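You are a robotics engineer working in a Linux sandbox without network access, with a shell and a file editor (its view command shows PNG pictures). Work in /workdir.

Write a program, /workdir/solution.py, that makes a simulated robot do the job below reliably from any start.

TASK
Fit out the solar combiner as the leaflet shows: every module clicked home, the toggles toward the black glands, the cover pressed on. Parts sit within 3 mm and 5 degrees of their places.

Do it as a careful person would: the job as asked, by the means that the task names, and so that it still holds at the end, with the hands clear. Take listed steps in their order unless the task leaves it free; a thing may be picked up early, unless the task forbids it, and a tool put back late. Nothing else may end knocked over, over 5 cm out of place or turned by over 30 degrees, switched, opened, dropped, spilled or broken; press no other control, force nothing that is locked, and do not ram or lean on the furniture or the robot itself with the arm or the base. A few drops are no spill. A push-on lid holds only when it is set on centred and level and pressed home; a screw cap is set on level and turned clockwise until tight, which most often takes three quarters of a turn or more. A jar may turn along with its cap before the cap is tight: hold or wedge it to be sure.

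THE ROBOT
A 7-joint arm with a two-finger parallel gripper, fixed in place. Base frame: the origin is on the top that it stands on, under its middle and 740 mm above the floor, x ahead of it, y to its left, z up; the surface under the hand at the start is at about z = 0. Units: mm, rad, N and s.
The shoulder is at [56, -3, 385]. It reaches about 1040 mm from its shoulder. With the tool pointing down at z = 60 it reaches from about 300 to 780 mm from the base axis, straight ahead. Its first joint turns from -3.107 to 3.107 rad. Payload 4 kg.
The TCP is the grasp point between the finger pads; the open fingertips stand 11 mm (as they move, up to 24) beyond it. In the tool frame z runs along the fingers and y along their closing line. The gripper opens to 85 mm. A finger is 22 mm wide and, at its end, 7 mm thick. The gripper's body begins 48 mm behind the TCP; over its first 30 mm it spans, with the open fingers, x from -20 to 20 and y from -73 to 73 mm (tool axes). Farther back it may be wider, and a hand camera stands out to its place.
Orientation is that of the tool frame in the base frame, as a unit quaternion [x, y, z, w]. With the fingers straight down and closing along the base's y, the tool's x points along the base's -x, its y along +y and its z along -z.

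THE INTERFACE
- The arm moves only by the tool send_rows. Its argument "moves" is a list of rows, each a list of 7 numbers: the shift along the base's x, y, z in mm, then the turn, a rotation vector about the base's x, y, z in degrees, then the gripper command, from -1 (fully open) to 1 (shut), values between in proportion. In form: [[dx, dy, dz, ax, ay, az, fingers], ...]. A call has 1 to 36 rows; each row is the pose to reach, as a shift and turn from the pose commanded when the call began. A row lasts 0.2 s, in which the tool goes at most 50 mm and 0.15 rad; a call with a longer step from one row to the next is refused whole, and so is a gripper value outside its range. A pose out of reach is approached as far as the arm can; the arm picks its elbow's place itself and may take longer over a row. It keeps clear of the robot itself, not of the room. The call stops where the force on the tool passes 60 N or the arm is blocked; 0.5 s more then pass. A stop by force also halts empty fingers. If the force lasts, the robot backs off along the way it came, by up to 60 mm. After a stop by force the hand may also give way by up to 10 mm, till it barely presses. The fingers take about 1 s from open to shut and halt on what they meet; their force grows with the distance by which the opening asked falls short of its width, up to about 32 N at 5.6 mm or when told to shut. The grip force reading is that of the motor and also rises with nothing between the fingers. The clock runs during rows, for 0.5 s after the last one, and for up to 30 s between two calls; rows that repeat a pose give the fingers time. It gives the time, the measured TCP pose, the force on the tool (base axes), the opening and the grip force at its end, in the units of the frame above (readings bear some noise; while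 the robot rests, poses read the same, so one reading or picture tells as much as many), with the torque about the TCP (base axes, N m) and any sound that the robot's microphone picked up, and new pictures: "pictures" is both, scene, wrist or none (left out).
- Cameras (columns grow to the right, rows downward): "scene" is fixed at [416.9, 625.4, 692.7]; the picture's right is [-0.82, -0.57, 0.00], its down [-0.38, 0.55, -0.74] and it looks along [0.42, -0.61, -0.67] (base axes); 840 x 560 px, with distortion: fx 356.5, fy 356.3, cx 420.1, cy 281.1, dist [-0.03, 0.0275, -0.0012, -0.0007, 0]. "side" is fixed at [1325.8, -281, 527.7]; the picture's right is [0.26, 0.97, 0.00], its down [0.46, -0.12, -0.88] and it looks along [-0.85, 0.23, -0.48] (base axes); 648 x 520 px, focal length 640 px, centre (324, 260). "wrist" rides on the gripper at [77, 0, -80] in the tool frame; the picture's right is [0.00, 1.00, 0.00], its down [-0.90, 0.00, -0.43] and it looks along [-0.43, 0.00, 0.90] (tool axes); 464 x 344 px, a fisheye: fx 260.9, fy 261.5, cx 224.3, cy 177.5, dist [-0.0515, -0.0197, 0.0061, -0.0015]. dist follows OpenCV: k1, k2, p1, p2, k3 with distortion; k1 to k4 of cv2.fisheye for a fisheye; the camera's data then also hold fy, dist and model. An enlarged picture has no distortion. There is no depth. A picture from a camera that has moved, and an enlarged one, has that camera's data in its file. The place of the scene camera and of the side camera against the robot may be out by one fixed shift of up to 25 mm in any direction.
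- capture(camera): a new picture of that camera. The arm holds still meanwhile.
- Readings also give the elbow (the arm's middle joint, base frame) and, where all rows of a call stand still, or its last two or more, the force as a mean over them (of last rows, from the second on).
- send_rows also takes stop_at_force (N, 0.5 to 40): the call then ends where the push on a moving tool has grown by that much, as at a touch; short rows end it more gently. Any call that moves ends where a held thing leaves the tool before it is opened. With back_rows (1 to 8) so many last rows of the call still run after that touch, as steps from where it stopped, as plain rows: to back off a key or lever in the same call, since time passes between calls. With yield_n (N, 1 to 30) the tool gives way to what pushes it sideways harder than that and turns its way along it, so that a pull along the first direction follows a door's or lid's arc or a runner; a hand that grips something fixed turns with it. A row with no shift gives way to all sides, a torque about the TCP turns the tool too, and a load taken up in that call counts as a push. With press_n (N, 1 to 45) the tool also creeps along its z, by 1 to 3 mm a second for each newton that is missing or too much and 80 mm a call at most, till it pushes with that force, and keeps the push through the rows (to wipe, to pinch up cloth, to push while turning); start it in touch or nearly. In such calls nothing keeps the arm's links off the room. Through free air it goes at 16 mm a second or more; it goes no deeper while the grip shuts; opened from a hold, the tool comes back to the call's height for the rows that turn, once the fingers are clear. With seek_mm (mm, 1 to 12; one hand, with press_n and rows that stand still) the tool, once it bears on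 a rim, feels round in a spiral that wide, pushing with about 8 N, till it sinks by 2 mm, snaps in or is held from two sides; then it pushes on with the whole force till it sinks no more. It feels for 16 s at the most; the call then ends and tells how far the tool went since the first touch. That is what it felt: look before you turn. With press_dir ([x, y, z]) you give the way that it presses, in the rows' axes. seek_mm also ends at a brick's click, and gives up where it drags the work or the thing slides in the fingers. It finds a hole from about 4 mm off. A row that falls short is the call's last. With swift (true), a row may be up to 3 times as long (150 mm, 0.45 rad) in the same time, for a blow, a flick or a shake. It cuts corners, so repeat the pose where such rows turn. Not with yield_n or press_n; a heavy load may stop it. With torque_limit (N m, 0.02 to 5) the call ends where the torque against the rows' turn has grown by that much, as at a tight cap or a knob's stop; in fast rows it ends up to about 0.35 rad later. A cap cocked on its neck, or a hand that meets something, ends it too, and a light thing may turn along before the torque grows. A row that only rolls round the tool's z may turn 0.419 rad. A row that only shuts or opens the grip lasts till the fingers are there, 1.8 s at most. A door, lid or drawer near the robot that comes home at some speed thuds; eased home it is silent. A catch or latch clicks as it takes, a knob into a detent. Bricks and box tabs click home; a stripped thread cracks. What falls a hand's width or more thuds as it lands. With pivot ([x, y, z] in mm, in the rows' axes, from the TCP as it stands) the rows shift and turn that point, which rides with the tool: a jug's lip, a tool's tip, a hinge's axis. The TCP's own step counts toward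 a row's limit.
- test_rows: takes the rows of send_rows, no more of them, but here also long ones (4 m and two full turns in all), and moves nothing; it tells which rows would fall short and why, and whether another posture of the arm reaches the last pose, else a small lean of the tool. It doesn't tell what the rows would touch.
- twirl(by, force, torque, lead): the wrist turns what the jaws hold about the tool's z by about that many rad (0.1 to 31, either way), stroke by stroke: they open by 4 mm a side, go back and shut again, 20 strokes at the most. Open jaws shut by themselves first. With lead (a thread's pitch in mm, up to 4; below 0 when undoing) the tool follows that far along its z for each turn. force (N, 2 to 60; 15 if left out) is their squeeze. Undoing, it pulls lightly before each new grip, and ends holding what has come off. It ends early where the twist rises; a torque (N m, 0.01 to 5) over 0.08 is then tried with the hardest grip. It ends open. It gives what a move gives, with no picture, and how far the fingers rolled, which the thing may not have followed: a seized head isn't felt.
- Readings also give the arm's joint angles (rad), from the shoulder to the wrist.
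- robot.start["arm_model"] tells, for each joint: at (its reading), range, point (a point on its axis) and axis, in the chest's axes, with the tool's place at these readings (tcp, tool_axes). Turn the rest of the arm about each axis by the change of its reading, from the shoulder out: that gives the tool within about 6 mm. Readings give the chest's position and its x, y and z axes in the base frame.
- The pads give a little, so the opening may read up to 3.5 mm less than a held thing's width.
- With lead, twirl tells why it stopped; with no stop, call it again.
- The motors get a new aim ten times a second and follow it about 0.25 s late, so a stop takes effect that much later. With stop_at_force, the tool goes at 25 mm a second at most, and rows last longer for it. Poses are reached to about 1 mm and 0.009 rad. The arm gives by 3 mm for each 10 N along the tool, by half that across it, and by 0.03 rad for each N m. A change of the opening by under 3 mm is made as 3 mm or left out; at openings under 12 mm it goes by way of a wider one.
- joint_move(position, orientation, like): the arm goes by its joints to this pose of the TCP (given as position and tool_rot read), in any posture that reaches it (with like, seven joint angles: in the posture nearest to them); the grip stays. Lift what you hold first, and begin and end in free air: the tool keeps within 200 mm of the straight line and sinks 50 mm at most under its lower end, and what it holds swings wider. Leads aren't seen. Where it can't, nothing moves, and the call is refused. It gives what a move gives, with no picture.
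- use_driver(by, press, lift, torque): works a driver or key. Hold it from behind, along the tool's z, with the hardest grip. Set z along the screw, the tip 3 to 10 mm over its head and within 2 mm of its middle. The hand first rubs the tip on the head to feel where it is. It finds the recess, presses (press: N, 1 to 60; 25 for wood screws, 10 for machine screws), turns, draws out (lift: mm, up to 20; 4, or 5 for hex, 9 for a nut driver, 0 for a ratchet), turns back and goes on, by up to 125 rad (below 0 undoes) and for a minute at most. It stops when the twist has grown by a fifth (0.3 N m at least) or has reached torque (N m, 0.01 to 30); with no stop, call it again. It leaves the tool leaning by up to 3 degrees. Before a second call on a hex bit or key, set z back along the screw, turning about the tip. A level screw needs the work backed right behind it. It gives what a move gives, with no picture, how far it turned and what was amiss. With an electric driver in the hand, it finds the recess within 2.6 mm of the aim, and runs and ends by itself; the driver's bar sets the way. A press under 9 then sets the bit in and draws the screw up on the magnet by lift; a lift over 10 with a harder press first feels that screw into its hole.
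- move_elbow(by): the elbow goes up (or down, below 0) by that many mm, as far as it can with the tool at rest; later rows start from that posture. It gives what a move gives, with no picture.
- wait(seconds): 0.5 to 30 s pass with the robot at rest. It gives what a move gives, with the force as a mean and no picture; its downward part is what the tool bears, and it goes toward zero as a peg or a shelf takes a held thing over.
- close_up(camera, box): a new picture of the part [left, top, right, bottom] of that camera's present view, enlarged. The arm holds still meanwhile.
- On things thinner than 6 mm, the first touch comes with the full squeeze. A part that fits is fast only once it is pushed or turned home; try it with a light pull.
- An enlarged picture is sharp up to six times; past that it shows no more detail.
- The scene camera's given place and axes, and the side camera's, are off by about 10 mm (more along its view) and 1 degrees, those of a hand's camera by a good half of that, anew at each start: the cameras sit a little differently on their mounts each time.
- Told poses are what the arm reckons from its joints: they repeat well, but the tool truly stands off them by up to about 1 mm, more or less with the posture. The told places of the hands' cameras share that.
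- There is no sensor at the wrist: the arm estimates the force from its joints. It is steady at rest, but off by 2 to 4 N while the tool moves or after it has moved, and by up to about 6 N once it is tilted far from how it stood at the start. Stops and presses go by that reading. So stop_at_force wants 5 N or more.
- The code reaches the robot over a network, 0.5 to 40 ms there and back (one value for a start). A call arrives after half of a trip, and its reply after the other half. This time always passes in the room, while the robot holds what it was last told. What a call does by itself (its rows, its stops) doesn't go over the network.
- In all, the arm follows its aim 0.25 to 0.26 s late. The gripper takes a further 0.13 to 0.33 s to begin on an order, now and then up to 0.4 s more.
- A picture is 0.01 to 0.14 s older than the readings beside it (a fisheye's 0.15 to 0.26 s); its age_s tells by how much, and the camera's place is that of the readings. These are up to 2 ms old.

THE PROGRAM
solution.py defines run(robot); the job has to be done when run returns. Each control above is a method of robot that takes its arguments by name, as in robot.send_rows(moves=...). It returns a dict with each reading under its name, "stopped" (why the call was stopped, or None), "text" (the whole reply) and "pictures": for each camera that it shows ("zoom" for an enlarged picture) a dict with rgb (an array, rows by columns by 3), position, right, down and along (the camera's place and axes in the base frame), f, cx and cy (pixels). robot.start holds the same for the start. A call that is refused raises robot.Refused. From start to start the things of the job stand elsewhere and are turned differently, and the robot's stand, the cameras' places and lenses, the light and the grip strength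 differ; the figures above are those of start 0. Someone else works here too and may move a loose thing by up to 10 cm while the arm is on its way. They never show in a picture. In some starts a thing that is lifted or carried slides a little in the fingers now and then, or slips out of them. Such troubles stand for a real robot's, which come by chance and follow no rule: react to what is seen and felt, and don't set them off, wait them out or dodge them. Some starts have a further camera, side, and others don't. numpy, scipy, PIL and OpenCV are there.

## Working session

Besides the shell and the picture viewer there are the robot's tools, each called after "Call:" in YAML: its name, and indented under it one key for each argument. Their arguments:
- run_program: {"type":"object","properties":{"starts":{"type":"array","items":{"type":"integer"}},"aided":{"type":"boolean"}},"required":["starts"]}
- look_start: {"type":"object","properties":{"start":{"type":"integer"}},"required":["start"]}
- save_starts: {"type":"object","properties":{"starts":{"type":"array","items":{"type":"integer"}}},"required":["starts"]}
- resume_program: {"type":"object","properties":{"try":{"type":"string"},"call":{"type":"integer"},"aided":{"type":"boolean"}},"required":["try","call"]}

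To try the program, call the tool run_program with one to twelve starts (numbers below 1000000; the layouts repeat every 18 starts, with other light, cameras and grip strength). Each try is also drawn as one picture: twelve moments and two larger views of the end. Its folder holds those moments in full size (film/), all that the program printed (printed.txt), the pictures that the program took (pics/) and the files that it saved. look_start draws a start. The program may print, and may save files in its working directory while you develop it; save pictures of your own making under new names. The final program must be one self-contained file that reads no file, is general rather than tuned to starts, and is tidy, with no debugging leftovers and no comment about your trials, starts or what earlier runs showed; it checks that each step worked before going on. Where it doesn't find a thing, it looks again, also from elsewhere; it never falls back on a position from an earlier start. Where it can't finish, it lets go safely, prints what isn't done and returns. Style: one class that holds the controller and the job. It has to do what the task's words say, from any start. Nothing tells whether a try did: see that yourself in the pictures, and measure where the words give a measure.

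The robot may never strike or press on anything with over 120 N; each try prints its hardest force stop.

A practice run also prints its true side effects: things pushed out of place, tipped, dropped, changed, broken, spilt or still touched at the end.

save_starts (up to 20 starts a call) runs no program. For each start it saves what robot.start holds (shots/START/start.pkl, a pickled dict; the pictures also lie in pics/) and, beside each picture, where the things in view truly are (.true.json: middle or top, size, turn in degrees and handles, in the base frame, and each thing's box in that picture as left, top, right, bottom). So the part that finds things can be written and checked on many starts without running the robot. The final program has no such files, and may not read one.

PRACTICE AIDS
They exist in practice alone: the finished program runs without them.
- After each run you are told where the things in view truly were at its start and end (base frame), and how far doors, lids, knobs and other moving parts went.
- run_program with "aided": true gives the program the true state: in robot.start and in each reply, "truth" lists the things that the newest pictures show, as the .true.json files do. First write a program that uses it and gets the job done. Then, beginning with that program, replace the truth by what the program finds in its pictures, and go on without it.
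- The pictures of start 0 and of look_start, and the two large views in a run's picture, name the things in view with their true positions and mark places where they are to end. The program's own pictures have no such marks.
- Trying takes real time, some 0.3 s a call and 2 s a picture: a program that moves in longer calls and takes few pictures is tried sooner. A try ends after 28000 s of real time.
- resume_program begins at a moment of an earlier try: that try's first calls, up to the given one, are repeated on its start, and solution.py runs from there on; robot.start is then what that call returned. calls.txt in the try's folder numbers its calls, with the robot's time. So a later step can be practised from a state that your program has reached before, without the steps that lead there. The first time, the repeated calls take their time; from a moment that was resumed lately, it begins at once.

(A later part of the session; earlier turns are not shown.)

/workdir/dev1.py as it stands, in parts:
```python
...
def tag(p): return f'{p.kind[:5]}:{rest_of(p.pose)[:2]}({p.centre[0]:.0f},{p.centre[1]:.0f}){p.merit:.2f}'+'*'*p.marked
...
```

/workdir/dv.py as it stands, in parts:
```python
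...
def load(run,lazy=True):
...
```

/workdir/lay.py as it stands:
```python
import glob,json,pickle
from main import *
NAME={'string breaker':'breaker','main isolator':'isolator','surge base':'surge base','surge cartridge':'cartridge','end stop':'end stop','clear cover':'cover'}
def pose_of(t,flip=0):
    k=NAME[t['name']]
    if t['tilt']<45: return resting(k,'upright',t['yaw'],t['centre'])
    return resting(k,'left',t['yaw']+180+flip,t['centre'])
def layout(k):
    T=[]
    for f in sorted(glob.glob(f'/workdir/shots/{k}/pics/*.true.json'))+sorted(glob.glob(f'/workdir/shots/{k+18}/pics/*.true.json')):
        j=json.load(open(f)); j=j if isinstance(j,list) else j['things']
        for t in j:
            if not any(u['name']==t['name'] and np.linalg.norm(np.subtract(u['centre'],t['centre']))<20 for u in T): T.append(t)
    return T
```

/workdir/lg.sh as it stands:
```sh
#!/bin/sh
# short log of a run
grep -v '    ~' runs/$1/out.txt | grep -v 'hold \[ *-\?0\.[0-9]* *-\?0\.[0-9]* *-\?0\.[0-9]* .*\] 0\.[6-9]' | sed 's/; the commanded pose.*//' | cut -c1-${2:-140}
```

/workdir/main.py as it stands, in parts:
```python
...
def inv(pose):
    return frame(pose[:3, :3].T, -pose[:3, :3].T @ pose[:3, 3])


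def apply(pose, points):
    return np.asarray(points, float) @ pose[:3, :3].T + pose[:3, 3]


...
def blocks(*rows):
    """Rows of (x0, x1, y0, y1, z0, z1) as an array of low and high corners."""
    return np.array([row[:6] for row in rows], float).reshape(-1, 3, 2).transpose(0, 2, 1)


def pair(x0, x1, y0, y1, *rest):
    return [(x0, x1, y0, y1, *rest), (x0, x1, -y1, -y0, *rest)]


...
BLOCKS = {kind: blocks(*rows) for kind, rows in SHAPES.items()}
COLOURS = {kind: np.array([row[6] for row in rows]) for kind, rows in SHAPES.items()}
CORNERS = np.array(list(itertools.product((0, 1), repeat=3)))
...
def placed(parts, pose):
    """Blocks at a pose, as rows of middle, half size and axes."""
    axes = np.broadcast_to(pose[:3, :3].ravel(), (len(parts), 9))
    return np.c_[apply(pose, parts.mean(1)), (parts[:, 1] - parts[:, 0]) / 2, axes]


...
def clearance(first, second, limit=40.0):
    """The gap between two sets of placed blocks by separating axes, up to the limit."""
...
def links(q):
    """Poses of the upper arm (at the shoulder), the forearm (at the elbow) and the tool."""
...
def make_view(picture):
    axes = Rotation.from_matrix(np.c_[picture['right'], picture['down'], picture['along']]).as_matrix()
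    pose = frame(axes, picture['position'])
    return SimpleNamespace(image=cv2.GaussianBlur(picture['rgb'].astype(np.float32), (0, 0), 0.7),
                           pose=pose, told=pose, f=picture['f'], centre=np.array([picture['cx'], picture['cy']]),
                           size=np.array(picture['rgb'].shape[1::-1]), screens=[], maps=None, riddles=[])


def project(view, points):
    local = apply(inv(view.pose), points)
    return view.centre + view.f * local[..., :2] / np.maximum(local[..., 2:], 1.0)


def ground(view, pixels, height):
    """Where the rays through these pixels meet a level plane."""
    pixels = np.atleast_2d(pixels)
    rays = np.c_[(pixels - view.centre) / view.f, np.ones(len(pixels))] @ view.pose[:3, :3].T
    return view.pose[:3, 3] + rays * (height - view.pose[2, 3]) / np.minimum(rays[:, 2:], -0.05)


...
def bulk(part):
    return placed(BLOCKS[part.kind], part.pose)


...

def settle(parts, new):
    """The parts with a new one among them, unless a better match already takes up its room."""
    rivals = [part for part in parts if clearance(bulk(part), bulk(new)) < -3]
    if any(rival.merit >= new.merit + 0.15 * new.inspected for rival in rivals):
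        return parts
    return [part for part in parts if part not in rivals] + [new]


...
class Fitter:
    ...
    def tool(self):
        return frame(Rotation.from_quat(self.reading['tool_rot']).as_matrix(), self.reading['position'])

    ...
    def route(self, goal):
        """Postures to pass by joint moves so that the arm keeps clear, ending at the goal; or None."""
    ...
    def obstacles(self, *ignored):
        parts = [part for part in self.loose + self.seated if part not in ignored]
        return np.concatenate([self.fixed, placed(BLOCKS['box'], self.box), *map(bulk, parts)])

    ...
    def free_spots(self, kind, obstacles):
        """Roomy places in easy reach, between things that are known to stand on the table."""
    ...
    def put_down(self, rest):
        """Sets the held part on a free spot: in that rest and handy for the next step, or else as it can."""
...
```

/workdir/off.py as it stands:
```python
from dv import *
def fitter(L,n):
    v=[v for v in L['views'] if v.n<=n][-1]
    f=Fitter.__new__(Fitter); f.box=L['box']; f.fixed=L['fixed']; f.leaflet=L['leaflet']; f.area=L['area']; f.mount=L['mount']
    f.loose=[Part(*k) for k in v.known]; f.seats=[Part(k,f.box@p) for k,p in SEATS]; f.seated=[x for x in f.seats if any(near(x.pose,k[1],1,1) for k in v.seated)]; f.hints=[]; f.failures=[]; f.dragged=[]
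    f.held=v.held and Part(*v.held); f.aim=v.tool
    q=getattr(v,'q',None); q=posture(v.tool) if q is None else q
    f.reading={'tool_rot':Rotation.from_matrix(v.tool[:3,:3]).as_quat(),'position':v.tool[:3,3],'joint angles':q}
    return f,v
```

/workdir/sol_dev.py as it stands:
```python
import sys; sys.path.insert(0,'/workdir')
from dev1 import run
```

View /workdir/v/a.png

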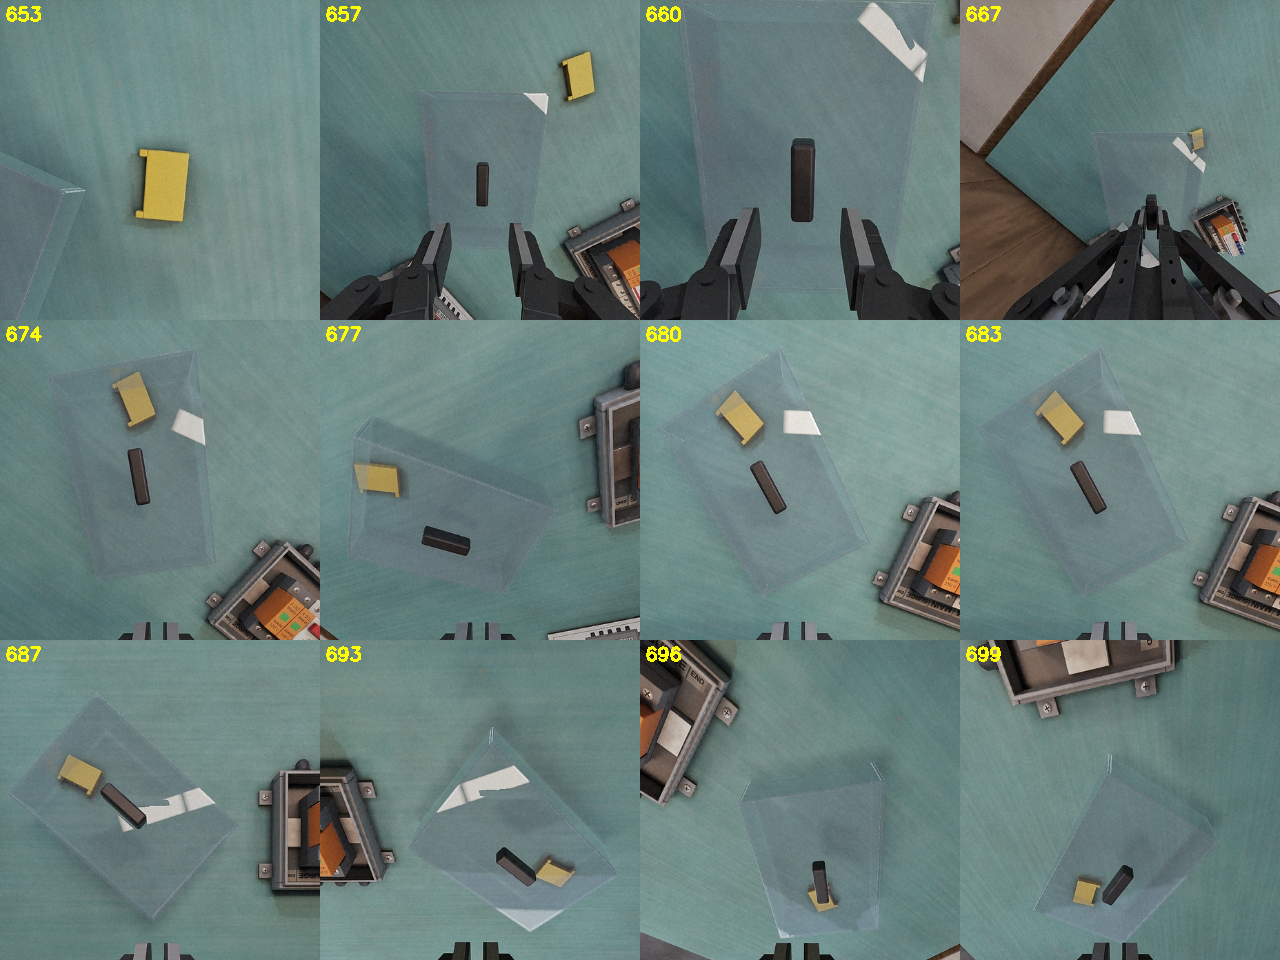

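```bash
cd /workdir; python3 - <<'E'
s=open('src/p2.py').read()
old='''def settle(parts, new):
    """The parts with a new one among them, unless a better match already takes up its room."""
    rivals = [part for part in parts if clearance(bulk(part), bulk(new)) < -3]
'''
new='''def clash(first, second):
    """Whether two parts take up the same room; the cover is hollow, so another part may lie under it."""
    return clearance(*(placed(COVER_SHELL, part.pose) if part.kind == 'cover' != other.kind else bulk(part)
                       for part, other in ((first, second), (second, first)))) < -3


def settle(parts, new):
    """The parts with a new one among them, unless a better match already takes up its room."""
    rivals = [part for part in parts if clash(part, new)]
'''
assert old in s
open('src/p2.py','w').write(s.replace(old,new))
s=open('src/p1.py').read()
old='''COLOURS = {kind'''
new='''COVER_SHELL = blocks(*pair(-98, 98, 65, 68, 0, 63), (-98, -95, -68, 68, 0, 63), (95, 98, -68, 68, 0, 63),
                     (-98, 98, -68, 68, 60, 63))
COLOURS = {kind'''
assert s.count(old)==1
open('src/p1.py','w').write(s.replace(old,new))
E
./build.sh; cp sol_dev.py solution.py; grep -n "clearance(bulk" main.py
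```

```text
1527:                       key=lambda other: clearance(bulk(other), bulk(part), 200))[:3]
1539:            if part.kind != kind and clearance(bulk(part), self.modules(), 120) < 120:
```

Call:
run_program:
  starts: [204,206]
  aided: true

```text
start 204: the program ran to its end; ended at 1203 s after 750 calls; force stops 0; side effects: none; picture: runs/052_start204/film.png
truly, at the start (base frame, mm): string breaker middle [321.0, 310.0, 36.0], turned 110.0 degrees; string breaker middle [196.0, 301.0, 36.0], turned 107.0 degrees; string breaker middle [263.0, 246.0, 36.0], turned 75.0 degrees; string breaker middle [246.0, 185.0, 36.0], turned 93.0 degrees; main isolator middle [-1.0, 471.0, 18.0], turned -71.0 degrees; surge base middle [103.0, 353.0, 18.0], turned -160.0 degrees; surge cartridge middle [362.0, 588.0, 9.0], turned -41.0 degrees; surge cartridge middle [363.0, 435.0, 9.0], turned 167.0 degrees; end stop middle [244.0, 780.0, 5.0], turned -15.0 degrees; clear cover middle [80.0, 744.0, 39.0], turned 56.0 degrees; leaflet middle [-198.0, 471.0, 133.0], turned 90.0 degrees
truly, at the end (base frame, mm): string breaker middle [195.0, 403.0, 43.0], turned 90.0 degrees; string breaker middle [195.0, 439.0, 43.0], turned 90.0 degrees; string breaker middle [195.0, 457.0, 43.0], turned 90.0 degrees; string breaker middle [195.0, 421.0, 43.0], turned 90.0 degrees; main isolator middle [195.0, 484.0, 43.0], turned 90.0 degrees; surge base middle [195.0, 520.0, 30.0], turned 90.0 degrees; surge cartridge middle [195.0, 528.0, 51.0], turned -90.0 degrees; surge cartridge middle [195.0, 511.0, 51.0], turned -90.0 degrees; end stop middle [195.0, 543.0, 24.0], turned -90.0 degrees; clear cover middle [195.0, 470.0, 65.0], turned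 90.0 degrees; leaflet middle [-198.0, 471.0, 133.0], turned 90.0 degrees
done seated 10 picks 22 troubles 4 cpu 46 wall 451

start 206: the program ran to its end; ended at 1145 s after 718 calls; force stops 0; side effects: none; picture: runs/052_start206/film.png
truly, at the start (base frame, mm): string breaker middle [655.0, -186.0, 36.0], turned 126.0 degrees; string breaker middle [587.0, -275.0, 36.0], turned 171.0 degrees; string breaker middle [689.0, -242.0, 36.0], turned 141.0 degrees; string breaker middle [793.0, -257.0, 36.0], turned 131.0 degrees; main isolator middle [804.0, -377.0, 18.0], turned 135.0 degrees; surge base middle [549.0, -373.0, 18.0], turned 133.0 degrees; surge cartridge middle [398.0, 17.0, 9.0], turned 37.0 degrees; surge cartridge middle [413.0, -281.0, 9.0], turned -7.0 degrees; end stop middle [283.0, 181.0, 5.0], turned -65.0 degrees; clear cover middle [293.0, -148.0, 39.0], turned 128.0 degrees
truly, at the end (base frame, mm): string breaker middle [525.0, -178.0, 43.0], turned 135.0 degrees; string breaker middle [512.0, -165.0, 43.0], turned 135.0 degrees; string breaker middle [499.0, -153.0, 43.0], turned 135.0 degrees; string breaker middle [487.0, -140.0, 43.0], turned 135.0 degrees; main isolator middle [467.0, -121.0, 43.0], turned 135.0 degrees; surge base middle [442.0, -95.0, 30.0], turned 135.0 degrees; surge cartridge middle [436.0, -89.0, 51.0], turned 135.0 degrees; surge cartridge middle [448.0, -102.0, 51.0], turned 135.0 degrees; end stop middle [426.0, -79.0, 24.0], turned 135.0 degrees; clear cover middle [477.0, -131.0, 65.0], turned 135.0 degrees; leaflet middle [168.0, -369.0, 133.0], turned 136.0 degrees
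done seated 10 picks 19 troubles 0 cpu 44 wall 439
```

```bash
cd /workdir; ./lg.sh 052_start204 | tail -40; sed -n '606,620p' runs/051_start204/calls.txt
```

```text
[462 749s] push_home
[482 775s]   seat c1.03/0.5/0.0* calls 0 [([0.5, -0.3, 0.6], 1)]
[482 775s] SEATED cartridge
[482 775s] inspect cartr:le(361,587)0.89
[485 779s] PICK cartr:le(362,587)1.09* w 45 tilt 30
[492 788s]   note - cartr:le(362,587)1.02* + cartr:le(331,542)1.07*
Trouble: the cartridge is not where it was.
[495 794s] PICK cartr:le(331,542)1.07* w 45 tilt 35
[509 815s] put_down upright
[512 825s] DETOUR 0.9 0.0 [1.31, 0.85, 0.01, 1.53, 0.76, 0.39, 0.32] [1.24, 0.52, 0.0, 2.34, 1.05, -0.8, -0.3] 0.07 True
[520 837s]    stop stopped in row 10: the force on the tool changed by as much as was asked
[525 846s] PICK cartr:up(20,514)1.09* w 45 tilt 0
[541 872s] push_home
[547 879s]   hold [-0.  -0.4 -2.6  0.   0.  -0. ] 0.88 open 44.8
[565 903s]   seat c0.66/0.8/0.3 c1.08/0.9/0.0* calls 3 [([-0.5, -0.3, 0.6], 1)]
[565 903s] SEATED cartridge
[565 903s] inspect cover:up(79,743)0.97
[568 907s] PICK cover:up(79,743)0.89 w 14 tilt 5
[582 930s] put_down upright
[591 946s]    stop stopped in row 10: the force on the tool changed by as much as was asked
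[596 955s] inspect end s:le(244,780)0.88
[600 961s] PICK end s:le(244,780)0.94 w 28 tilt 15
[614 982s] put_down left
[623 998s]    stop stopped in row 10: the force on the tool changed by as much as was asked
[628 1006s] inspect end s:le(21,515)0.86
[631 1010s] PICK end s:le(20,514)0.94 w 45 tilt 45
[647 1038s] put_down upright
[659 1059s]    stop stopped in row 10: the force on the tool changed by as much as was asked
[664 1068s] inspect end s:up(20,514)0.86
[675 1092s] PICK end s:up(21,514)0.84 w 45 tilt 0
[692 1119s] push_home
[711 1144s]   seat e0.80/0.6/0.0 calls 0 [([1.0, -0.3, 0.2], 0)]
[711 1144s] SEATED end stop
[714 1148s] AUDIT b0.99/0.5/0.3* b0.96/0.3/0.1* b0.94/0.4/0.3* b0.96/0.4/0.2* i0.99/0.4/0.3* s0.86/0.2/0.2 c1.00/0.4/1.8* c1.06/0.8/0.2* e0.
[714 1148s] PICK cover:up(334,232)0.89 w 14 tilt 0
[728 1171s] push_home
[731 1176s]   hold [0. 0. 0. 0. 0. 0.] 0.56 open 14.1
[749 1201s]   seat c0.93/0.2/0.0 calls 0 [([0.5, -0.2, 1.3], 0)]
[749 1201s] SEATED cover
All parts have clicked home and the cover is on.
606 949.7 s send_rows
607 951.2 s send_rows
608 953.9 s send_rows
609 957.0 s send_rows
610 958.0 s wait
611 958.0 s close_up
612 960.1 s joint_move
613 961.4 s send_rows
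614 962.3 s send_rows
615 963.2 s send_rows
616 964.8 s joint_move
617 965.8 s wait
618 965.8 s close_up
619 969.7 s joint_move
620 970.7 s wait
```

```bash
cd /workdir; cat > solution.py <<'E'
import sys; sys.path.insert(0,'/workdir')
import dev1, numpy as np
def job(d):
    d.loose=[p for p in d.loose if p.kind!='cover']; d.hints=[np.array([150.,700,20])]
    print(len(d.seated),[dev1.tag(p) for p in d.loose])
def run(robot): dev1.run(robot,('052_start204',568),job)
E
```

```text
(no output)
```

Call:
resume_program:
  try: "051_start204"
  call: 615
  aided: true

```text
start 204: the program ran to its end; ended at 1339 s after 218 calls; force stops 0; side effects: none; picture: runs/053_start204/film.png
truly, at the start (base frame, mm): string breaker middle [321.0, 310.0, 36.0], turned 110.0 degrees; string breaker middle [196.0, 301.0, 36.0], turned 107.0 degrees; string breaker middle [263.0, 246.0, 36.0], turned 75.0 degrees; string breaker middle [246.0, 185.0, 36.0], turned 93.0 degrees; main isolator middle [-1.0, 471.0, 18.0], turned -71.0 degrees; surge base middle [103.0, 353.0, 18.0], turned -160.0 degrees; surge cartridge middle [362.0, 588.0, 9.0], turned -41.0 degrees; surge cartridge middle [363.0, 435.0, 9.0], turned 167.0 degrees; end stop middle [244.0, 780.0, 5.0], turned -15.0 degrees; clear cover middle [80.0, 744.0, 39.0], turned 56.0 degrees; leaflet middle [-198.0, 471.0, 133.0], turned 90.0 degrees
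truly, at the end (base frame, mm): string breaker middle [195.0, 403.0, 43.0], turned 90.0 degrees; string breaker middle [195.0, 439.0, 43.0], turned 90.0 degrees; string breaker middle [195.0, 457.0, 43.0], turned 90.0 degrees; string breaker middle [195.0, 421.0, 43.0], turned 90.0 degrees; main isolator middle [195.0, 484.0, 43.0], turned 90.0 degrees; surge base middle [195.0, 520.0, 30.0], turned 90.0 degrees; surge cartridge middle [195.0, 511.0, 51.0], turned -90.0 degrees; surge cartridge middle [195.0, 528.0, 51.0], turned -90.0 degrees; end stop middle [195.0, 543.0, 24.0], turned -90.0 degrees; clear cover middle [195.0, 470.0, 65.0], turned 90.0 degrees; leaflet middle [-198.0, 471.0, 133.0], turned 90.0 degrees
done seated 10 picks 5 troubles 0 cpu 35 wall 142
```

```bash
cd /workdir; ./lg.sh 053_start204 | head -40
```

```text
8 ['end s:le(244,779)0.93']
[571 966s]   note - end s:le(244,779)0.93 + cover:up(205,740)0.85
[571 966s]   UNSEEN end stop [265.0, 804.0, 5.0] box [334. -71.   5.] tilt 90 [0.0, 9.0]
[574 971s]   note - cover:up(203,742)0.79 + end s:le(265,804)0.88
[574 971s]   UNSEEN clear cover [206.0, 741.0, 43.0] box [272. -12.  43.] tilt 3 [0.0, 86.0]
[580 980s]   note - end s:le(265,804)0.71 + cover:up(206,742)0.86
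[586 995s]   note - cover:up(206,742)0.75 + end s:le(265,804)0.78
[589 999s]   note - end s:le(265,804)0.60 + cover:up(208,742)0.68
[599 1024s]   note - cover:up(204,742)0.71 + end s:le(265,803)0.92
[599 1024s] study [231.  44.  20.] calls 31 [('end s:le(265,803)0.92', (0), [334.0, -71.0, 5.0], 90, (0.9)), ('cover:up(205,741)0.78', (0), 
[599 1024s] PICK cover:up(205,741)0.78 w 14 tilt 8
[613 1054s]   hold [-0.  -0.1  0.2  0.   0.   0. ] 0.58 open 14.1
[613 1054s] put_down upright
[617 1062s]   hold [-0.6  0.1 -9.9 -0.1  0.  -0.1] 0.73 open 14.1
[627 1078s] inspect end s:le(265,803)0.92
[631 1087s] PICK end s:le(265,804)0.95 w 28 tilt 20
[648 1117s] put_down left
[657 1133s]    stop stopped in row 10: the force on the tool changed by as much as was asked
[662 1141s] inspect end s:le(21,514)0.93
[666 1147s] PICK end s:le(21,513)0.93 w 45 tilt 45
[682 1173s] put_down upright
[694 1194s]    stop stopped in row 10: the force on the tool changed by as much as was asked
[699 1203s] inspect end s:up(21,514)0.87
[710 1226s] PICK end s:up(21,514)0.89 w 45 tilt 0
[727 1254s] push_home
[747 1280s]   seat e0.82/0.8/0.1 calls 0 [([1.0, -0.3, 0.2], 0)]
[747 1280s] SEATED end stop
[750 1284s] AUDIT b0.98/0.9/0.3* b0.92/0.6/0.5* b0.91/0.5/0.0* b1.00/0.8/0.3* i0.97/0.5/0.1* s0.89/0.4/0.4 c1.01/0.8/1.5* c1.04/1.0/0.2* e0.
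[750 1284s] PICK cover:up(331,233)0.94 w 14 tilt 0
[764 1306s] push_home
[785 1337s]   seat c0.92/0.5/0.1 calls 0 [([0.5, -0.2, 1.3], 0)]
[785 1337s] SEATED cover
All parts have clicked home and the cover is on.
```

```bash
cd /workdir; cp sol_dev.py solution.py; cat tr.sh
```

```text
#!/bin/sh
# troubles of runs
for r in runs/$1_start*; do echo "== $r"; grep -h -e Trouble -e REFUSED -e Error -e HEARD $r/out.txt | cut -c1-${2:-90} | sed 's/ {.*//' | sort | uniq -c | sort -rn | head -${3:-8}; done
```

Call:
run_program:
  starts: [207,208,209,210,211,212]
  aided: true

```text
start 207: the program ran to its end; ended at 4276 s after 2650 calls; force stops 0; side effects: cb cart1 on the floor; picture: runs/054_start207/film.png
truly, at the start (base frame, mm): string breaker middle [617.0, 214.0, 36.0], turned -159.0 degrees; string breaker middle [671.0, 216.0, 36.0], turned -176.0 degrees; string breaker middle [760.0, 165.0, 36.0], turned 157.0 degrees; string breaker middle [825.0, 355.0, 36.0], turned -152.0 degrees; main isolator middle [872.0, 126.0, 18.0], turned -51.0 degrees; surge base middle [699.0, 396.0, 18.0], turned 75.0 degrees; surge cartridge middle [283.0, 364.0, 9.0], turned 137.0 degrees; surge cartridge middle [593.0, 388.0, 9.0], turned -5.0 degrees; end stop middle [508.0, 413.0, 5.0], turned 89.0 degrees; clear cover middle [261.0, 174.0, 39.0], turned -174.0 degrees; leaflet middle [505.0, -83.0, 133.0], turned 172.0 degrees
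truly, at the end (base frame, mm): string breaker middle [547.0, 245.0, 43.0], turned 180.0 degrees; string breaker middle [529.0, 245.0, 43.0], turned 180.0 degrees; string breaker middle [511.0, 245.0, 43.0], turned -180.0 degrees; string breaker middle [493.0, 245.0, 43.0], turned -180.0 degrees; main isolator middle [466.0, 245.0, 43.0], turned 180.0 degrees; surge base middle [430.0, 245.0, 30.0], turned 180.0 degrees; surge cartridge middle [439.0, 245.0, 51.0], turned 0.0 degrees; surge cartridge middle [243.0, 447.0, -731.0], turned 91.0 degrees; end stop middle [508.0, 413.0, 5.0], turned 89.0 degrees; clear cover middle [261.0, 174.0, 39.0], turned -174.0 degrees; leaflet middle [505.0, -83.0, 133.0], turned 172.0 degrees
done seated 7 picks 26 troubles 13 cpu 745 wall 2017

start 208: the program ran to its end; ended at 1108 s after 692 calls; force stops 0; side effects: none; picture: runs/054_start208/film.png
truly, at the start (base frame, mm): string breaker middle [477.0, 34.0, 36.0], turned 77.0 degrees; string breaker middle [355.0, 57.0, 36.0], turned 46.0 degrees; string breaker middle [438.0, -51.0, 36.0], turned 15.0 degrees; string breaker middle [207.0, -20.0, 36.0], turned 70.0 degrees; main isolator middle [311.0, 251.0, 18.0], turned 11.0 degrees; surge base middle [154.0, 184.0, 18.0], turned 53.0 degrees; surge cartridge middle [603.0, 158.0, 9.0], turned 175.0 degrees; surge cartridge middle [403.0, 325.0, 9.0], turned -114.0 degrees; end stop middle [676.0, 266.0, 5.0], turned -32.0 degrees; clear cover middle [617.0, 446.0, 39.0], turned 48.0 degrees; leaflet middle [267.0, 474.0, 133.0], turned 45.0 degrees
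truly, at the end (base frame, mm): string breaker middle [448.0, 173.0, 43.0], turned 45.0 degrees; string breaker middle [436.0, 160.0, 43.0], turned 45.0 degrees; string breaker middle [423.0, 147.0, 43.0], turned 45.0 degrees; string breaker middle [461.0, 185.0, 43.0], turned 45.0 degrees; main isolator middle [480.0, 204.0, 43.0], turned 45.0 degrees; surge base middle [506.0, 230.0, 30.0], turned -135.0 degrees; surge cartridge middle [499.0, 223.0, 51.0], turned 45.0 degrees; surge cartridge middle [511.0, 236.0, 51.0], turned 45.0 degrees; end stop middle [522.0, 246.0, 24.0], turned 45.0 degrees; clear cover middle [470.0, 194.0, 65.0], turned 45.0 degrees; leaflet middle [267.0, 474.0, 133.0], turned 45.0 degrees
done seated 10 picks 18 troubles 0 cpu 36 wall 449

start 209: the program ran to its end; ended at 1295 s after 794 calls; force stops 0; side effects: none; picture: runs/054_start209/film.png
truly, at the start (base frame, mm): string breaker middle [640.0, 45.0, 36.0], turned 158.0 degrees; string breaker middle [697.0, 11.0, 36.0], turned 174.0 degrees; string breaker middle [774.0, -119.0, 36.0], turned 179.0 degrees; string breaker middle [835.0, -23.0, 36.0], turned -168.0 degrees; main isolator middle [693.0, -233.0, 18.0], turned -18.0 degrees; surge base middle [671.0, -122.0, 18.0], turned 123.0 degrees; surge cartridge middle [187.0, -202.0, 9.0], turned 127.0 degrees; surge cartridge middle [255.0, 22.0, 9.0], turned -81.0 degrees; end stop middle [273.0, -96.0, 5.0], turned 22.0 degrees; clear cover middle [341.0, -220.0, 39.0], turned 5.0 degrees
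truly, at the end (base frame, mm): string breaker middle [547.0, -55.0, 43.0], turned 180.0 degrees; string breaker middle [529.0, -55.0, 43.0], turned 180.0 degrees; string breaker middle [511.0, -55.0, 43.0], turned 180.0 degrees; string breaker middle [493.0, -55.0, 43.0], turned -180.0 degrees; main isolator middle [466.0, -55.0, 43.0], turned -180.0 degrees; surge base middle [430.0, -55.0, 30.0], turned 0.0 degrees; surge cartridge middle [421.0, -55.0, 51.0], turned 180.0 degrees; surge cartridge middle [439.0, -55.0, 51.0], turned -180.0 degrees; end stop middle [407.0, -55.0, 24.0], turned 0.0 degrees; clear cover middle [480.0, -55.0, 65.0], turned 0.0 degrees; leaflet middle [492.0, -411.0, 133.0], turned -179.0 degrees
done seated 10 picks 20 troubles 0 cpu 63 wall 528

start 210: the program ran to its end; ended at 1296 s after 764 calls; force stops 0; side effects: none; picture: runs/054_start210/film.png
truly, at the start (base frame, mm): string breaker middle [624.0, 368.0, 36.0], turned -178.0 degrees; string breaker middle [700.0, 293.0, 36.0], turned -164.0 degrees; string breaker middle [679.0, 466.0, 36.0], turned -179.0 degrees; string breaker middle [803.0, 455.0, 36.0], turned -163.0 degrees; main isolator middle [548.0, 216.0, 18.0], turned 78.0 degrees; surge base middle [796.0, 306.0, 18.0], turned -19.0 degrees; surge cartridge middle [495.0, 495.0, 9.0], turned 99.0 degrees; surge cartridge middle [605.0, 456.0, 9.0], turned 98.0 degrees; end stop middle [359.0, 202.0, 5.0], turned -174.0 degrees; clear cover middle [187.0, 347.0, 39.0], turned -157.0 degrees; leaflet middle [463.0, -5.0, 133.0], turned 172.0 degrees
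truly, at the end (base frame, mm): string breaker middle [547.0, 345.0, 43.0], turned 180.0 degrees; string breaker middle [529.0, 345.0, 43.0], turned 180.0 degrees; string breaker middle [493.0, 345.0, 43.0], turned 180.0 degrees; string breaker middle [511.0, 345.0, 43.0], turned 180.0 degrees; main isolator middle [466.0, 345.0, 43.0], turned 180.0 degrees; surge base middle [430.0, 345.0, 30.0], turned 180.0 degrees; surge cartridge middle [420.0, 345.0, 51.0], turned 0.0 degrees; surge cartridge middle [439.0, 345.0, 51.0], turned -180.0 degrees; end stop middle [407.0, 345.0, 24.0], turned -180.0 degrees; clear cover middle [480.0, 345.0, 65.0], turned -180.0 degrees; leaflet middle [463.0, -5.0, 133.0], turned 172.0 degrees
done seated 10 picks 20 troubles 0 cpu 125 wall 589

start 211: the program ran to its end; ended at 1054 s after 659 calls; force stops 0; side effects: none; picture: runs/054_start211/film.png
truly, at the start (base frame, mm): string breaker middle [635.0, 30.0, 36.0], turned 118.0 degrees; string breaker middle [735.0, -17.0, 36.0], turned 153.0 degrees; string breaker middle [672.0, -118.0, 36.0], turned 155.0 degrees; string breaker middle [712.0, -283.0, 36.0], turned 126.0 degrees; main isolator middle [542.0, -269.0, 18.0], turned 6.0 degrees; surge base middle [811.0, -142.0, 18.0], turned 125.0 degrees; surge cartridge middle [374.0, 136.0, 9.0], turned -36.0 degrees; surge cartridge middle [431.0, 258.0, 9.0], turned -93.0 degrees; end stop middle [342.0, 206.0, 5.0], turned 59.0 degrees; clear cover middle [391.0, -140.0, 39.0], turned -42.0 degrees; leaflet middle [300.0, -321.0, 133.0], turned 134.0 degrees
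truly, at the end (base frame, mm): string breaker middle [547.0, -59.0, 43.0], turned 135.0 degrees; string breaker middle [560.0, -72.0, 43.0], turned 135.0 degrees; string breaker middle [522.0, -34.0, 43.0], turned 135.0 degrees; string breaker middle [535.0, -47.0, 43.0], turned 135.0 degrees; main isolator middle [503.0, -15.0, 43.0], turned 135.0 degrees; surge base middle [477.0, 11.0, 30.0], turned 135.0 degrees; surge cartridge middle [471.0, 17.0, 51.0], turned 135.0 degrees; surge cartridge middle [484.0, 4.0, 51.0], turned 135.0 degrees; end stop middle [461.0, 27.0, 24.0], turned -45.0 degrees; clear cover middle [513.0, -25.0, 65.0], turned -45.0 degrees; leaflet middle [300.0, -321.0, 133.0], turned 134.0 degrees
done seated 10 picks 17 troubles 1 cpu 34 wall 422

start 212: the simulator could not run this start; take another
```

```bash
cd /workdir; ./lg.sh 054_start207 150 | grep -v "study\|  seat " | sed -n '1,400p' | awk '/SEATED surge base/{f=1} f' | head -70; ls runs/054_start212 2>/dev/null; tail -5 runs/054_start212/out.txt
```

```text
[754 1260s] SEATED surge base
[754 1260s] PICK cartr:le(282,365)1.00* w 45 tilt 30
[772 1294s]   hold [-2.4 -0.  -0.2 -0.   0.1  0.1] 0.54 open 44.8
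[772 1294s] put_down upright
[779 1308s]   hold [0. 0. 0. 0. 0. 0.] 0.51 open 44.8
[783 1314s]   hold [0. 0. 0. 0. 0. 0.] 0.45 open 44.8
[784 1317s]    stop stopped in row 10: the force on the tool changed by as much as was asked
[789 1326s] PICK cartr:up(268,418)1.07* w 45 tilt 0
[807 1361s]   hold [-0.4 -0.1  0.1 -0.1 -0.1 -0. ] 0.52 open 44.8
[807 1361s] push_home
[810 1366s]   hold [0. 0. 0. 0. 0. 0.] 0.54 open 44.8
[813 1370s]   hold [0. 0. 0. 0. 0. 0.] 0.51 open 44.8
[828 1390s] SEATED cartridge
[828 1390s] PICK cartr:le(593,389)0.92* w 45 tilt 0
[842 1414s]   hold [ 0.4  0.1 -0.1 -0.   0.   0. ] 0.57 open 44.8
[842 1414s] put_down left
[845 1418s]   hold [0. 0. 0. 0. 0. 0.] 0.47 open 44.8
[849 1424s]   hold [0. 0. 0. 0. 0. 0.] 0.55 open 44.8
[850 1427s]    stop stopped in row 10: the force on the tool changed by as much as was asked
[855 1435s] PICK cartr:le(267,421)0.88* w 45 tilt 45
[871 1462s] put_down upright
   HEARD joint_move thud, thud
Trouble: the arm did not get there (the held thing left the tool
[877 1474s]    heard  thud
[883 1482s]   UNSEEN surge cartridge [243.0, 447.0, -731.0] box [ 237. -201. -731.] tilt 90 [-740.0, -722.0]
[912 1531s] DETOUR 2.0 1.2 [1.01, 0.95, -0.04, 0.88, -0.08, 1.64, -0.33] [0.67, 0.8, -0.0, 1.08, 0.33, 0.94, -0.82] 0.01 False
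REFUSED joint_move it found no way there; nothing moved {'position': [99.35, 375.67, 328.27], 'like': [1.61, 0.25, 0.0, 1.85, 0.2, 1.06, -1.71], 'orie
REFUSED joint_move it found no way there; nothing moved {'position': [99.35, 375.67, 328.27], 'like': [1.61, 0.25, 0.0, 1.85, 0.2, 1.06, -1.71], 'orie
REFUSED joint_move it found no way there; nothing moved {'position': [99.35, 375.67, 328.27], 'like': [1.61, 0.25, 0.0, 1.85, 0.2, 1.06, -1.71], 'orie
REFUSED joint_move it found no way there; nothing moved {'position': [107.13, 342.27, 332.38], 'like': [1.52, 0.19, -0.07, 1.92, 0.2, 1.07, -1.8], 'or
[935 1561s] DETOUR 1.1 0.0 [1.45, 0.14, -0.12, 1.97, 0.2, 1.08, -1.87] [1.52, 0.19, -0.07, 1.92, 0.2, 1.07, -1.8] 0.16 False
REFUSED joint_move it found no way there; nothing moved {'position': [99.35, 375.67, 328.27], 'like': [1.61, 0.25, 0.0, 1.85, 0.2, 1.06, -1.71], 'orie
[936 1562s] DETOUR 0.9 0.0 [1.38, 0.2, -0.22, 1.91, 0.23, 1.08, -1.83] [1.61, 0.25, 0.0, 1.85, 0.2, 1.06, -1.71] 0.25 False
REFUSED joint_move it found no way there; nothing moved {'position': [120.89, 261.84, 256.76], 'like': [1.55, 0.35, 0.0, 2.06, 0.21, 1.05, 0.41], 'ori
REFUSED joint_move it found no way there; nothing moved {'position': [120.89, 261.84, 256.76], 'like': [1.55, 0.35, 0.0, 2.06, 0.21, 1.05, 0.41], 'ori
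REFUSED joint_move it found no way there; nothing moved {'position': [120.89, 261.84, 256.76], 'like': [1.55, 0.35, 0.0, 2.06, 0.21, 1.05, 0.41], 'ori
REFUSED joint_move it found no way there; nothing moved {'position': [120.89, 261.84, 256.76], 'like': [1.55, 0.35, 0.0, 2.06, 0.21, 1.05, 0.41], 'ori
[1050 1775s] DETOUR 0.2 0.0 [0.86, 0.08, 0.04, 2.4, 0.02, 0.88, 1.43] [0.18, -0.01, 0.0, 2.46, -0.19, 0.81, 2.4] 0.32 False
[1129 1932s] DETOUR 1.0 0.1 [0.61, 1.06, 0.0, 0.38, -0.01, 1.54, 0.08] [0.65, 1.0, 0.0, 0.73, 0.35, 1.1, -0.53] 0.03 False
[1130 1936s] DETOUR 0.8 0.0 [0.65, 1.0, 0.03, 0.73, 0.32, 1.1, -0.52] [0.68, 0.95, 0.0, 1.08, 0.71, 0.67, -1.15] 0.04 False
REFUSED joint_move it found no way there; nothing moved {'position': [143.74, 176.54, 234.55], 'like': [1.63, 0.27, 0.0, 2.38, 0.42, 0.86, -2.66], 'or
REFUSED joint_move it found no way there; nothing moved {'position': [143.74, 176.54, 234.55], 'like': [1.63, 0.27, 0.0, 2.38, 0.42, 0.86, -2.66], 'or
REFUSED joint_move it found no way there; nothing moved {'position': [147.2, 200.08, 228.01], 'like': [1.63, 0.39, 0.01, 2.25, 0.39, 0.95, -2.72], 'or
REFUSED joint_move it found no way there; nothing moved {'position': [148.6, 210.11, 223.74], 'like': [1.63, 0.45, 0.02, 2.19, 0.38, 0.99, -2.75], 'or
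REFUSED joint_move it found no way there; nothing moved {'position': [147.2, 200.08, 228.01], 'like': [1.63, 0.39, 0.01, 2.25, 0.39, 0.95, -2.72], 'or
REFUSED joint_move it found no way there; nothing moved {'position': [143.74, 176.54, 234.55], 'like': [1.63, 0.27, 0.0, 2.38, 0.42, 0.86, -2.66], 'or
REFUSED joint_move it found no way there; nothing moved {'position': [147.27, 190.62, 231.33], 'like': [1.55, 0.34, -0.09, 2.3, 0.44, 0.92, -2.74], 'o
REFUSED joint_move it found no way there; nothing moved {'position': [143.74, 176.54, 234.55], 'like': [1.63, 0.27, 0.0, 2.38, 0.42, 0.86, -2.66], 'or
[1150 1983s] DETOUR 0.8 0.0 [1.45, 0.35, -0.21, 2.3, 0.48, 0.94, -2.79] [1.63, 0.27, 0.0, 2.38, 0.42, 0.86, -2.66] 0.35 False
[1156 1996s] DETOUR 1.7 1.6 [0.4, -0.07, 0.02, 2.46, -0.11, 0.71, -2.04] [0.03, 0.01, 0.01, 2.45, -0.26, 0.77, -1.4] 0.22 False
[1190 2069s]   note - cover:up(260,176)0.53 + cover:up(262,173)0.67
REFUSED joint_move it found no way there; nothing moved {'position': [46.11, 366.23, 258.37], 'like': [1.49, 0.28, 0.0, 2.1, -0.23, 0.68, 1.13], 'orie
REFUSED joint_move it found no way there; nothing moved {'position': [46.11, 366.23, 258.37], 'like': [1.49, 0.28, 0.0, 2.1, -0.23, 0.68, 1.13], 'orie
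REFUSED joint_move it found no way there; nothing moved {'position': [46.11, 366.23, 258.37], 'like': [1.49, 0.28, 0.0, 2.1, -0.23, 0.68, 1.13], 'orie
REFUSED joint_move it found no way there; nothing moved {'position': [46.11, 366.23, 258.37], 'like': [1.49, 0.28, 0.0, 2.1, -0.23, 0.68, 1.13], 'orie
[1203 2098s] DETOUR 0.9 0.0 [1.35, 0.32, 0.03, 2.04, -0.18, 0.77, 0.97] [1.49, 0.28, 0.0, 2.1, -0.23, 0.68, 1.13] 0.15 False
REFUSED joint_move it found no way there; nothing moved {'position': [-81.68, 474.69, 223.71], 'like': [1.97, 0.96, -0.01, 1.04, 0.19, 1.62, -1.3], 'o
REFUSED joint_move it found no way there; nothing moved {'position': [-81.68, 474.69, 223.71], 'like': [1.97, 0.96, -0.01, 1.04, 0.19, 1.62, -1.3], 'o
REFUSED joint_move it found no way there; nothing moved {'position': [-68.85, 474.87, 228.04], 'like': [1.93, 0.94, -0.01, 1.07, 0.16, 1.59, -1.1], 'o
REFUSED joint_move it found no way there; nothing moved {'position': [-68.85, 474.87, 228.04], 'like': [1.93, 0.94, -0.01, 1.07, 0.16, 1.59, -1.1], 'o
REFUSED joint_move it found no way there; nothing moved {'position': [-81.68, 474.69, 223.71], 'like': [1.97, 0.96, -0.01, 1.04, 0.19, 1.62, -1.3], 'o
REFUSED joint_move it found no way there; nothing moved {'position': [-73.61, 475.61, 225.96], 'like': [1.94, 0.95, -0.03, 1.05, 0.19, 1.61, -1.21], '
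REFUSED joint_move it found no way there; nothing moved {'position': [-81.68, 474.69, 223.71], 'like': [1.97, 0.96, -0.01, 1.04, 0.19, 1.62, -1.3], 'o
REFUSED joint_move it found no way there; nothing moved {'position': [-120.71, 471.64, 209.18], 'like': [2.1, 1.05, -0.0, 0.94, 0.27, 1.69, -1.96], 'o
REFUSED joint_move it found no way there; nothing moved {'position': [-98.14, 474.8, 215.25], 'like': [1.99, 1.01, -0.08, 0.99, 0.28, 1.65, -1.63], 'o
REFUSED joint_move it found no way there; nothing moved {'position': [-88.49, 475.81, 218.62], 'like': [1.95, 0.99, -0.12, 1.02, 0.28, 1.64, -1.48], '
REFUSED joint_move it found no way there; nothing moved {'position': [-84.24, 476.18, 220.27], 'like': [1.93, 0.98, -0.13, 1.03, 0.28, 1.63, -1.42], '
REFUSED joint_move it found no way there; nothing moved {'position': [-88.49, 475.81, 218.62], 'like': [1.95, 0.99, -0.12, 1.02, 0.28, 1.64, -1.48], '
[1220 2121s] DETOUR 0.8 0.0 [1.91, 0.98, -0.17, 1.03, 0.3, 1.63, -1.43] [1.95, 0.99, -0.12, 1.02, 0.28, 1.64, -1.48] 0.15 False
REFUSED joint_move it found no way there; nothing moved {'position': [-98.14, 474.8, 215.25], 'like': [1.99, 1.01, -0.08, 0.99, 0.28, 1.65, -1.63], 'otail: cannot open 'runs/054_start212/out.txt' for reading: No such file or directory
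```

View /workdir/runs/054_start207/film.png

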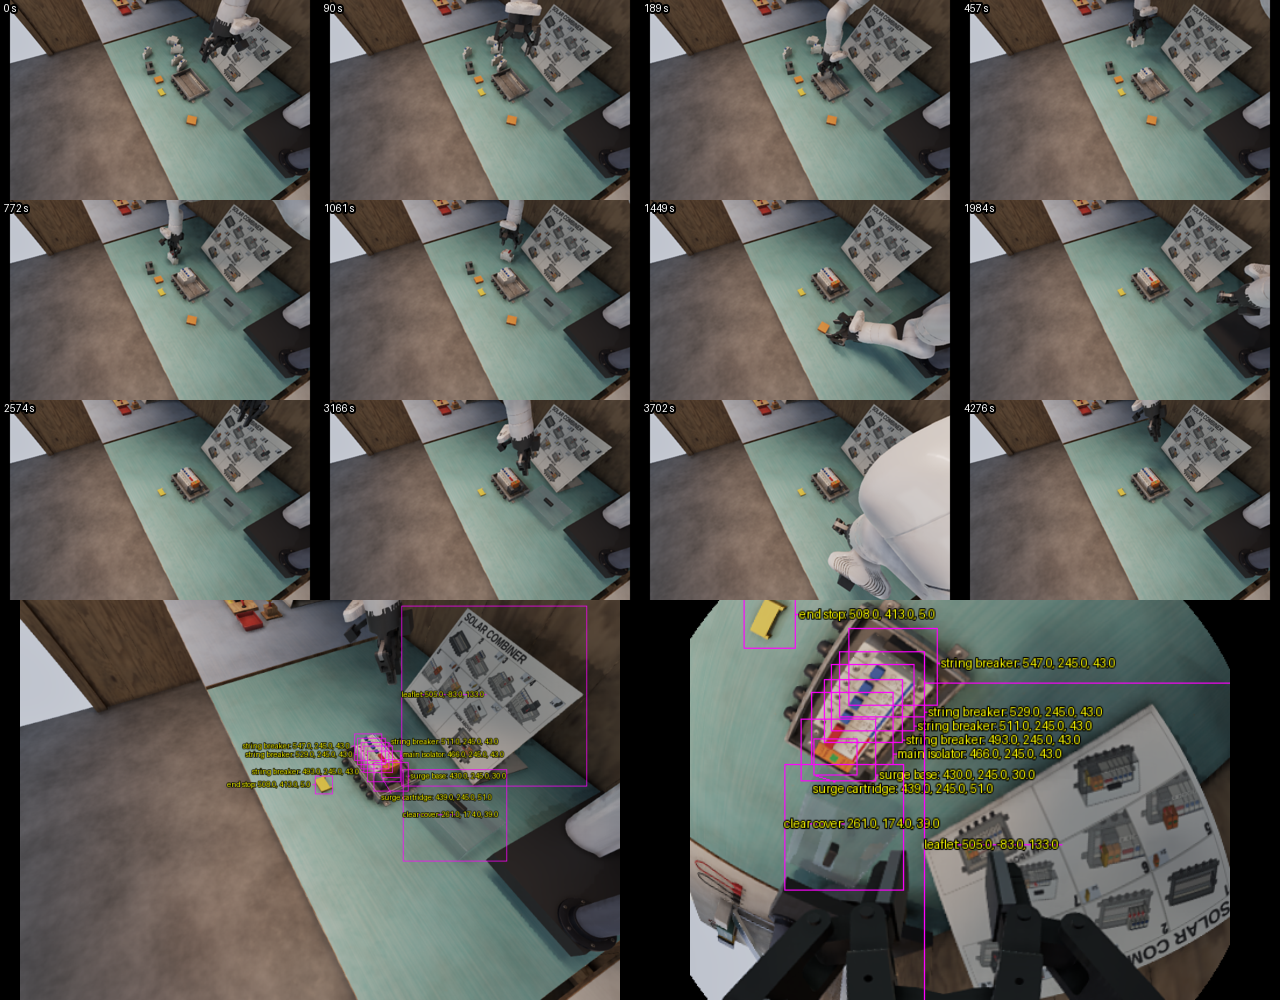

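```bash
cd /workdir; cat > t73.py <<'E'
from off import *
import re
np.set_printoptions(suppress=True,precision=2,linewidth=170)
L=load('054_start207',False)
f,v=fitter(L,871)
print(v.n,'area',f.area, 'held',f.held and f.held.kind)
B=inv(f.box)
print('tool',apply(B,v.tool[:3,3]),f.joints)
for w in L['views']:
    if 869<w.n<890: print(w.n,apply(B,w.tool[:3,3]),w.q)
# table edge from the scene picture
p=L['start']['pictures']['scene']; view=make_view(p)
im=p['rgb'].astype(float); teal=(im[...,1]>im[...,0]*1.12).astype(np.uint8)
teal=cv2.morphologyEx(teal,cv2.MORPH_OPEN,np.ones((7,7))); n,lab,st,_=cv2.connectedComponentsWithStats(teal); k=1+st[1:,4].argmax()
h=cv2.approxPolyDP(cv2.convexHull(cv2.findNonZero((lab==k).astype(np.uint8))),4,True)[:,0]
print(apply(B,ground(view,h,0)).round())
E
python3 t73.py; sed -n '868,880p' runs/054_start207/calls.txt
```

```text
871 area [[-429.79 -185.75]
 [ 322.81  155.01]] held cartridge
tool [ 222.09 -169.93  134.33] [ 1.56  0.84  0.02  2.33 -0.99 -0.79 -0.04]
871 [ 222.09 -169.93  134.33] [ 1.56  0.84  0.02  2.33 -0.99 -0.79 -0.04]
883 [ 184.66 -144.59  258.22] [ 0.93  0.46  0.02  1.79 -0.23  0.83  1.33]
886 [ 226.64 -262.39  256.67] [1.3  0.92 0.02 0.95 0.14 1.58 0.44]
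889 [ 266.39 -239.09  257.01] [ 1.42  0.73 -0.04  1.34  0.33  1.28  0.86]
[[ 606.  148.    0.]
 [ 605.  -17.    0.]
 [ 446. -329.    0.]
 [-616. -324.   -1.]
 [-639.  438.   -0.]
 [-594.  527.   -0.]
 [ 329.  532.    0.]]
868 1457.3 s send_rows
869 1460.5 s send_rows
870 1461.5 s wait
871 1461.6 s close_up
872 1462.7 s joint_move
873 1465.5 s joint_move
874 1468.3 s joint_move
875 1471.0 s joint_move
876 1472.6 s joint_move
877 1473.9 s send_rows
878 1474.9 s send_rows
879 1475.8 s send_rows
880 1478.6 s joint_move
```

```bash
cd /workdir; cat > t73.py <<'E'
from off import *
np.set_printoptions(suppress=True,precision=2,linewidth=170)
L=load('054_start207',False)
f,v=fitter(L,871)
B=inv(f.box)
f.loose=[p for p in f.loose if p.kind!='cartridge']
class Stop(Exception): pass
def tr(goal):
    q=f.joints; print('goal',apply(B,goal[:3,3]))
    for s in f.route(goal):
        print(s,[apply(B@links(x)[2],f.held.centre).round().astype(int).tolist() for x in np.linspace(q,s,4)[1:]]); q=s
    raise Stop
f.travel=tr; f.grip=SimpleNamespace(width=45)
try: f.put_down('upright')
except Stop: pass
print([np.round(apply(B,[*s,0])[:2]).tolist() for s in f.free_spots('cartridge',f.obstacles())])
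E
python3 t73.py
```

```text
goal [ 226.31 -165.83  142.3 ]
[ 1.56  0.74  0.02  2.33 -0.99 -0.79 -0.04] [[211, -184, 133], [211, -192, 147], [211, -200, 162]]
[ 1.63  0.74  0.12  2.33 -0.95 -0.73  0.68] [[212, -199, 161], [213, -199, 160], [213, -198, 160]]
[ 1.71  0.74  0.21  2.33 -0.9  -0.67  1.4 ] [[214, -197, 160], [214, -197, 160], [215, -197, 161]]
[ 1.78  0.75  0.31  2.34 -0.86 -0.61  2.12] [[215, -197, 161], [216, -196, 162], [216, -196, 163]]
[ 1.85  0.75  0.4   2.34 -0.81 -0.55  2.84] [[217, -197, 164], [218, -197, 166], [219, -196, 167]]
[ 1.85  0.85  0.4   2.34 -0.81 -0.55  2.84] [[217, -189, 155], [215, -182, 143], [212, -174, 131]]
[[212.0, -174.0], [272.0, -174.0], [242.0, -114.0], [302.0, -114.0], [-238.0, 126.0], [-238.0, 66.0], [122.0, -174.0], [-208.0, 6.0], [62.0, -174.0], [-178.0, 126.0]]
```

```bash
cd /workdir; grep -H "UNSEEN.*-7[0-9][0-9]\." runs/*/out.txt | cut -c1-190; grep -n -B8 -m1 "UNSEEN.*-7[0-9][0-9]\." runs/048_start118/out.txt | cut -c1-200; grep -h -e HEARD -e "heard" runs/0[45]*/out.txt | grep thud | sed 's/.*\(HEARD\|heard\)//' | sort | uniq -c | sort -rn | head
```

```text
runs/048_start118/out.txt:[473 766s]   UNSEEN string breaker [230.0, 295.0, -731.0] box [ -99.  241. -731.] tilt 90 [-740.0, -722.0]
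runs/054_start207/out.txt:[883 1482s]   UNSEEN surge cartridge [243.0, 447.0, -731.0] box [ 237. -201. -731.] tilt 90 [-740.0, -722.0]
105-[436 706s]   hold [0. 0. 0. 0. 0. 0.] 0.74 open 44.8
106-[440 712s]   hold [0. 0. 0. 0. 0. 0.] 0.82 open 44.8
107-[441 715s]    stop stopped in row 10: the force on the tool changed by as much as was asked; the commanded pose now lies on the row's line, as far along as the tool got 
108-[446 724s] PICK break:up(456,-60)1.00* w 45 tilt 0
109-[460 746s]   hold [-0.1 -0.4  0.3 -0.   0.   0. ] 0.8 open 44.8
110-[464 756s] DROP breaker travel [-56. -45.]
111-[466 759s]    heard  thud, thud, thud
112-Trouble: forced.
113:[473 766s]   UNSEEN string breaker [230.0, 295.0, -731.0] box [ -99.  241. -731.] tilt 90 [-740.0, -722.0]
     37  joint_move thud
     12   thud
      1  joint_move thud, thud
      1   thud, thud, thud
```

```bash
cd /workdir; cat > t74.py <<'E'
from off import *
import sys
L=load('054_start207',False)
B=inv(L['box'])
vs=[v for v in L['views'] if 880<v.n<905]
ims=[]
for v in vs[:8]:
    im=v.rgb[...,::-1].copy()
    for y in (-200,-250,-300):
        pts=project(v,apply(L['box'],[(x,y,0) for x in range(100,400,20)]))
        cv2.polylines(im,[pts.astype(np.int32)],False,(0,0,255),1)
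    s=320/max(im.shape[:2]); im=cv2.resize(im,None,fx=s,fy=s); t=np.zeros((320,320,3),np.uint8); t[:im.shape[0],:im.shape[1]]=im; ims.append(t)
cv2.imwrite('v/a.png',np.hstack(ims[:4]))
E
python3 t74.py
```

```text
(no output)
```

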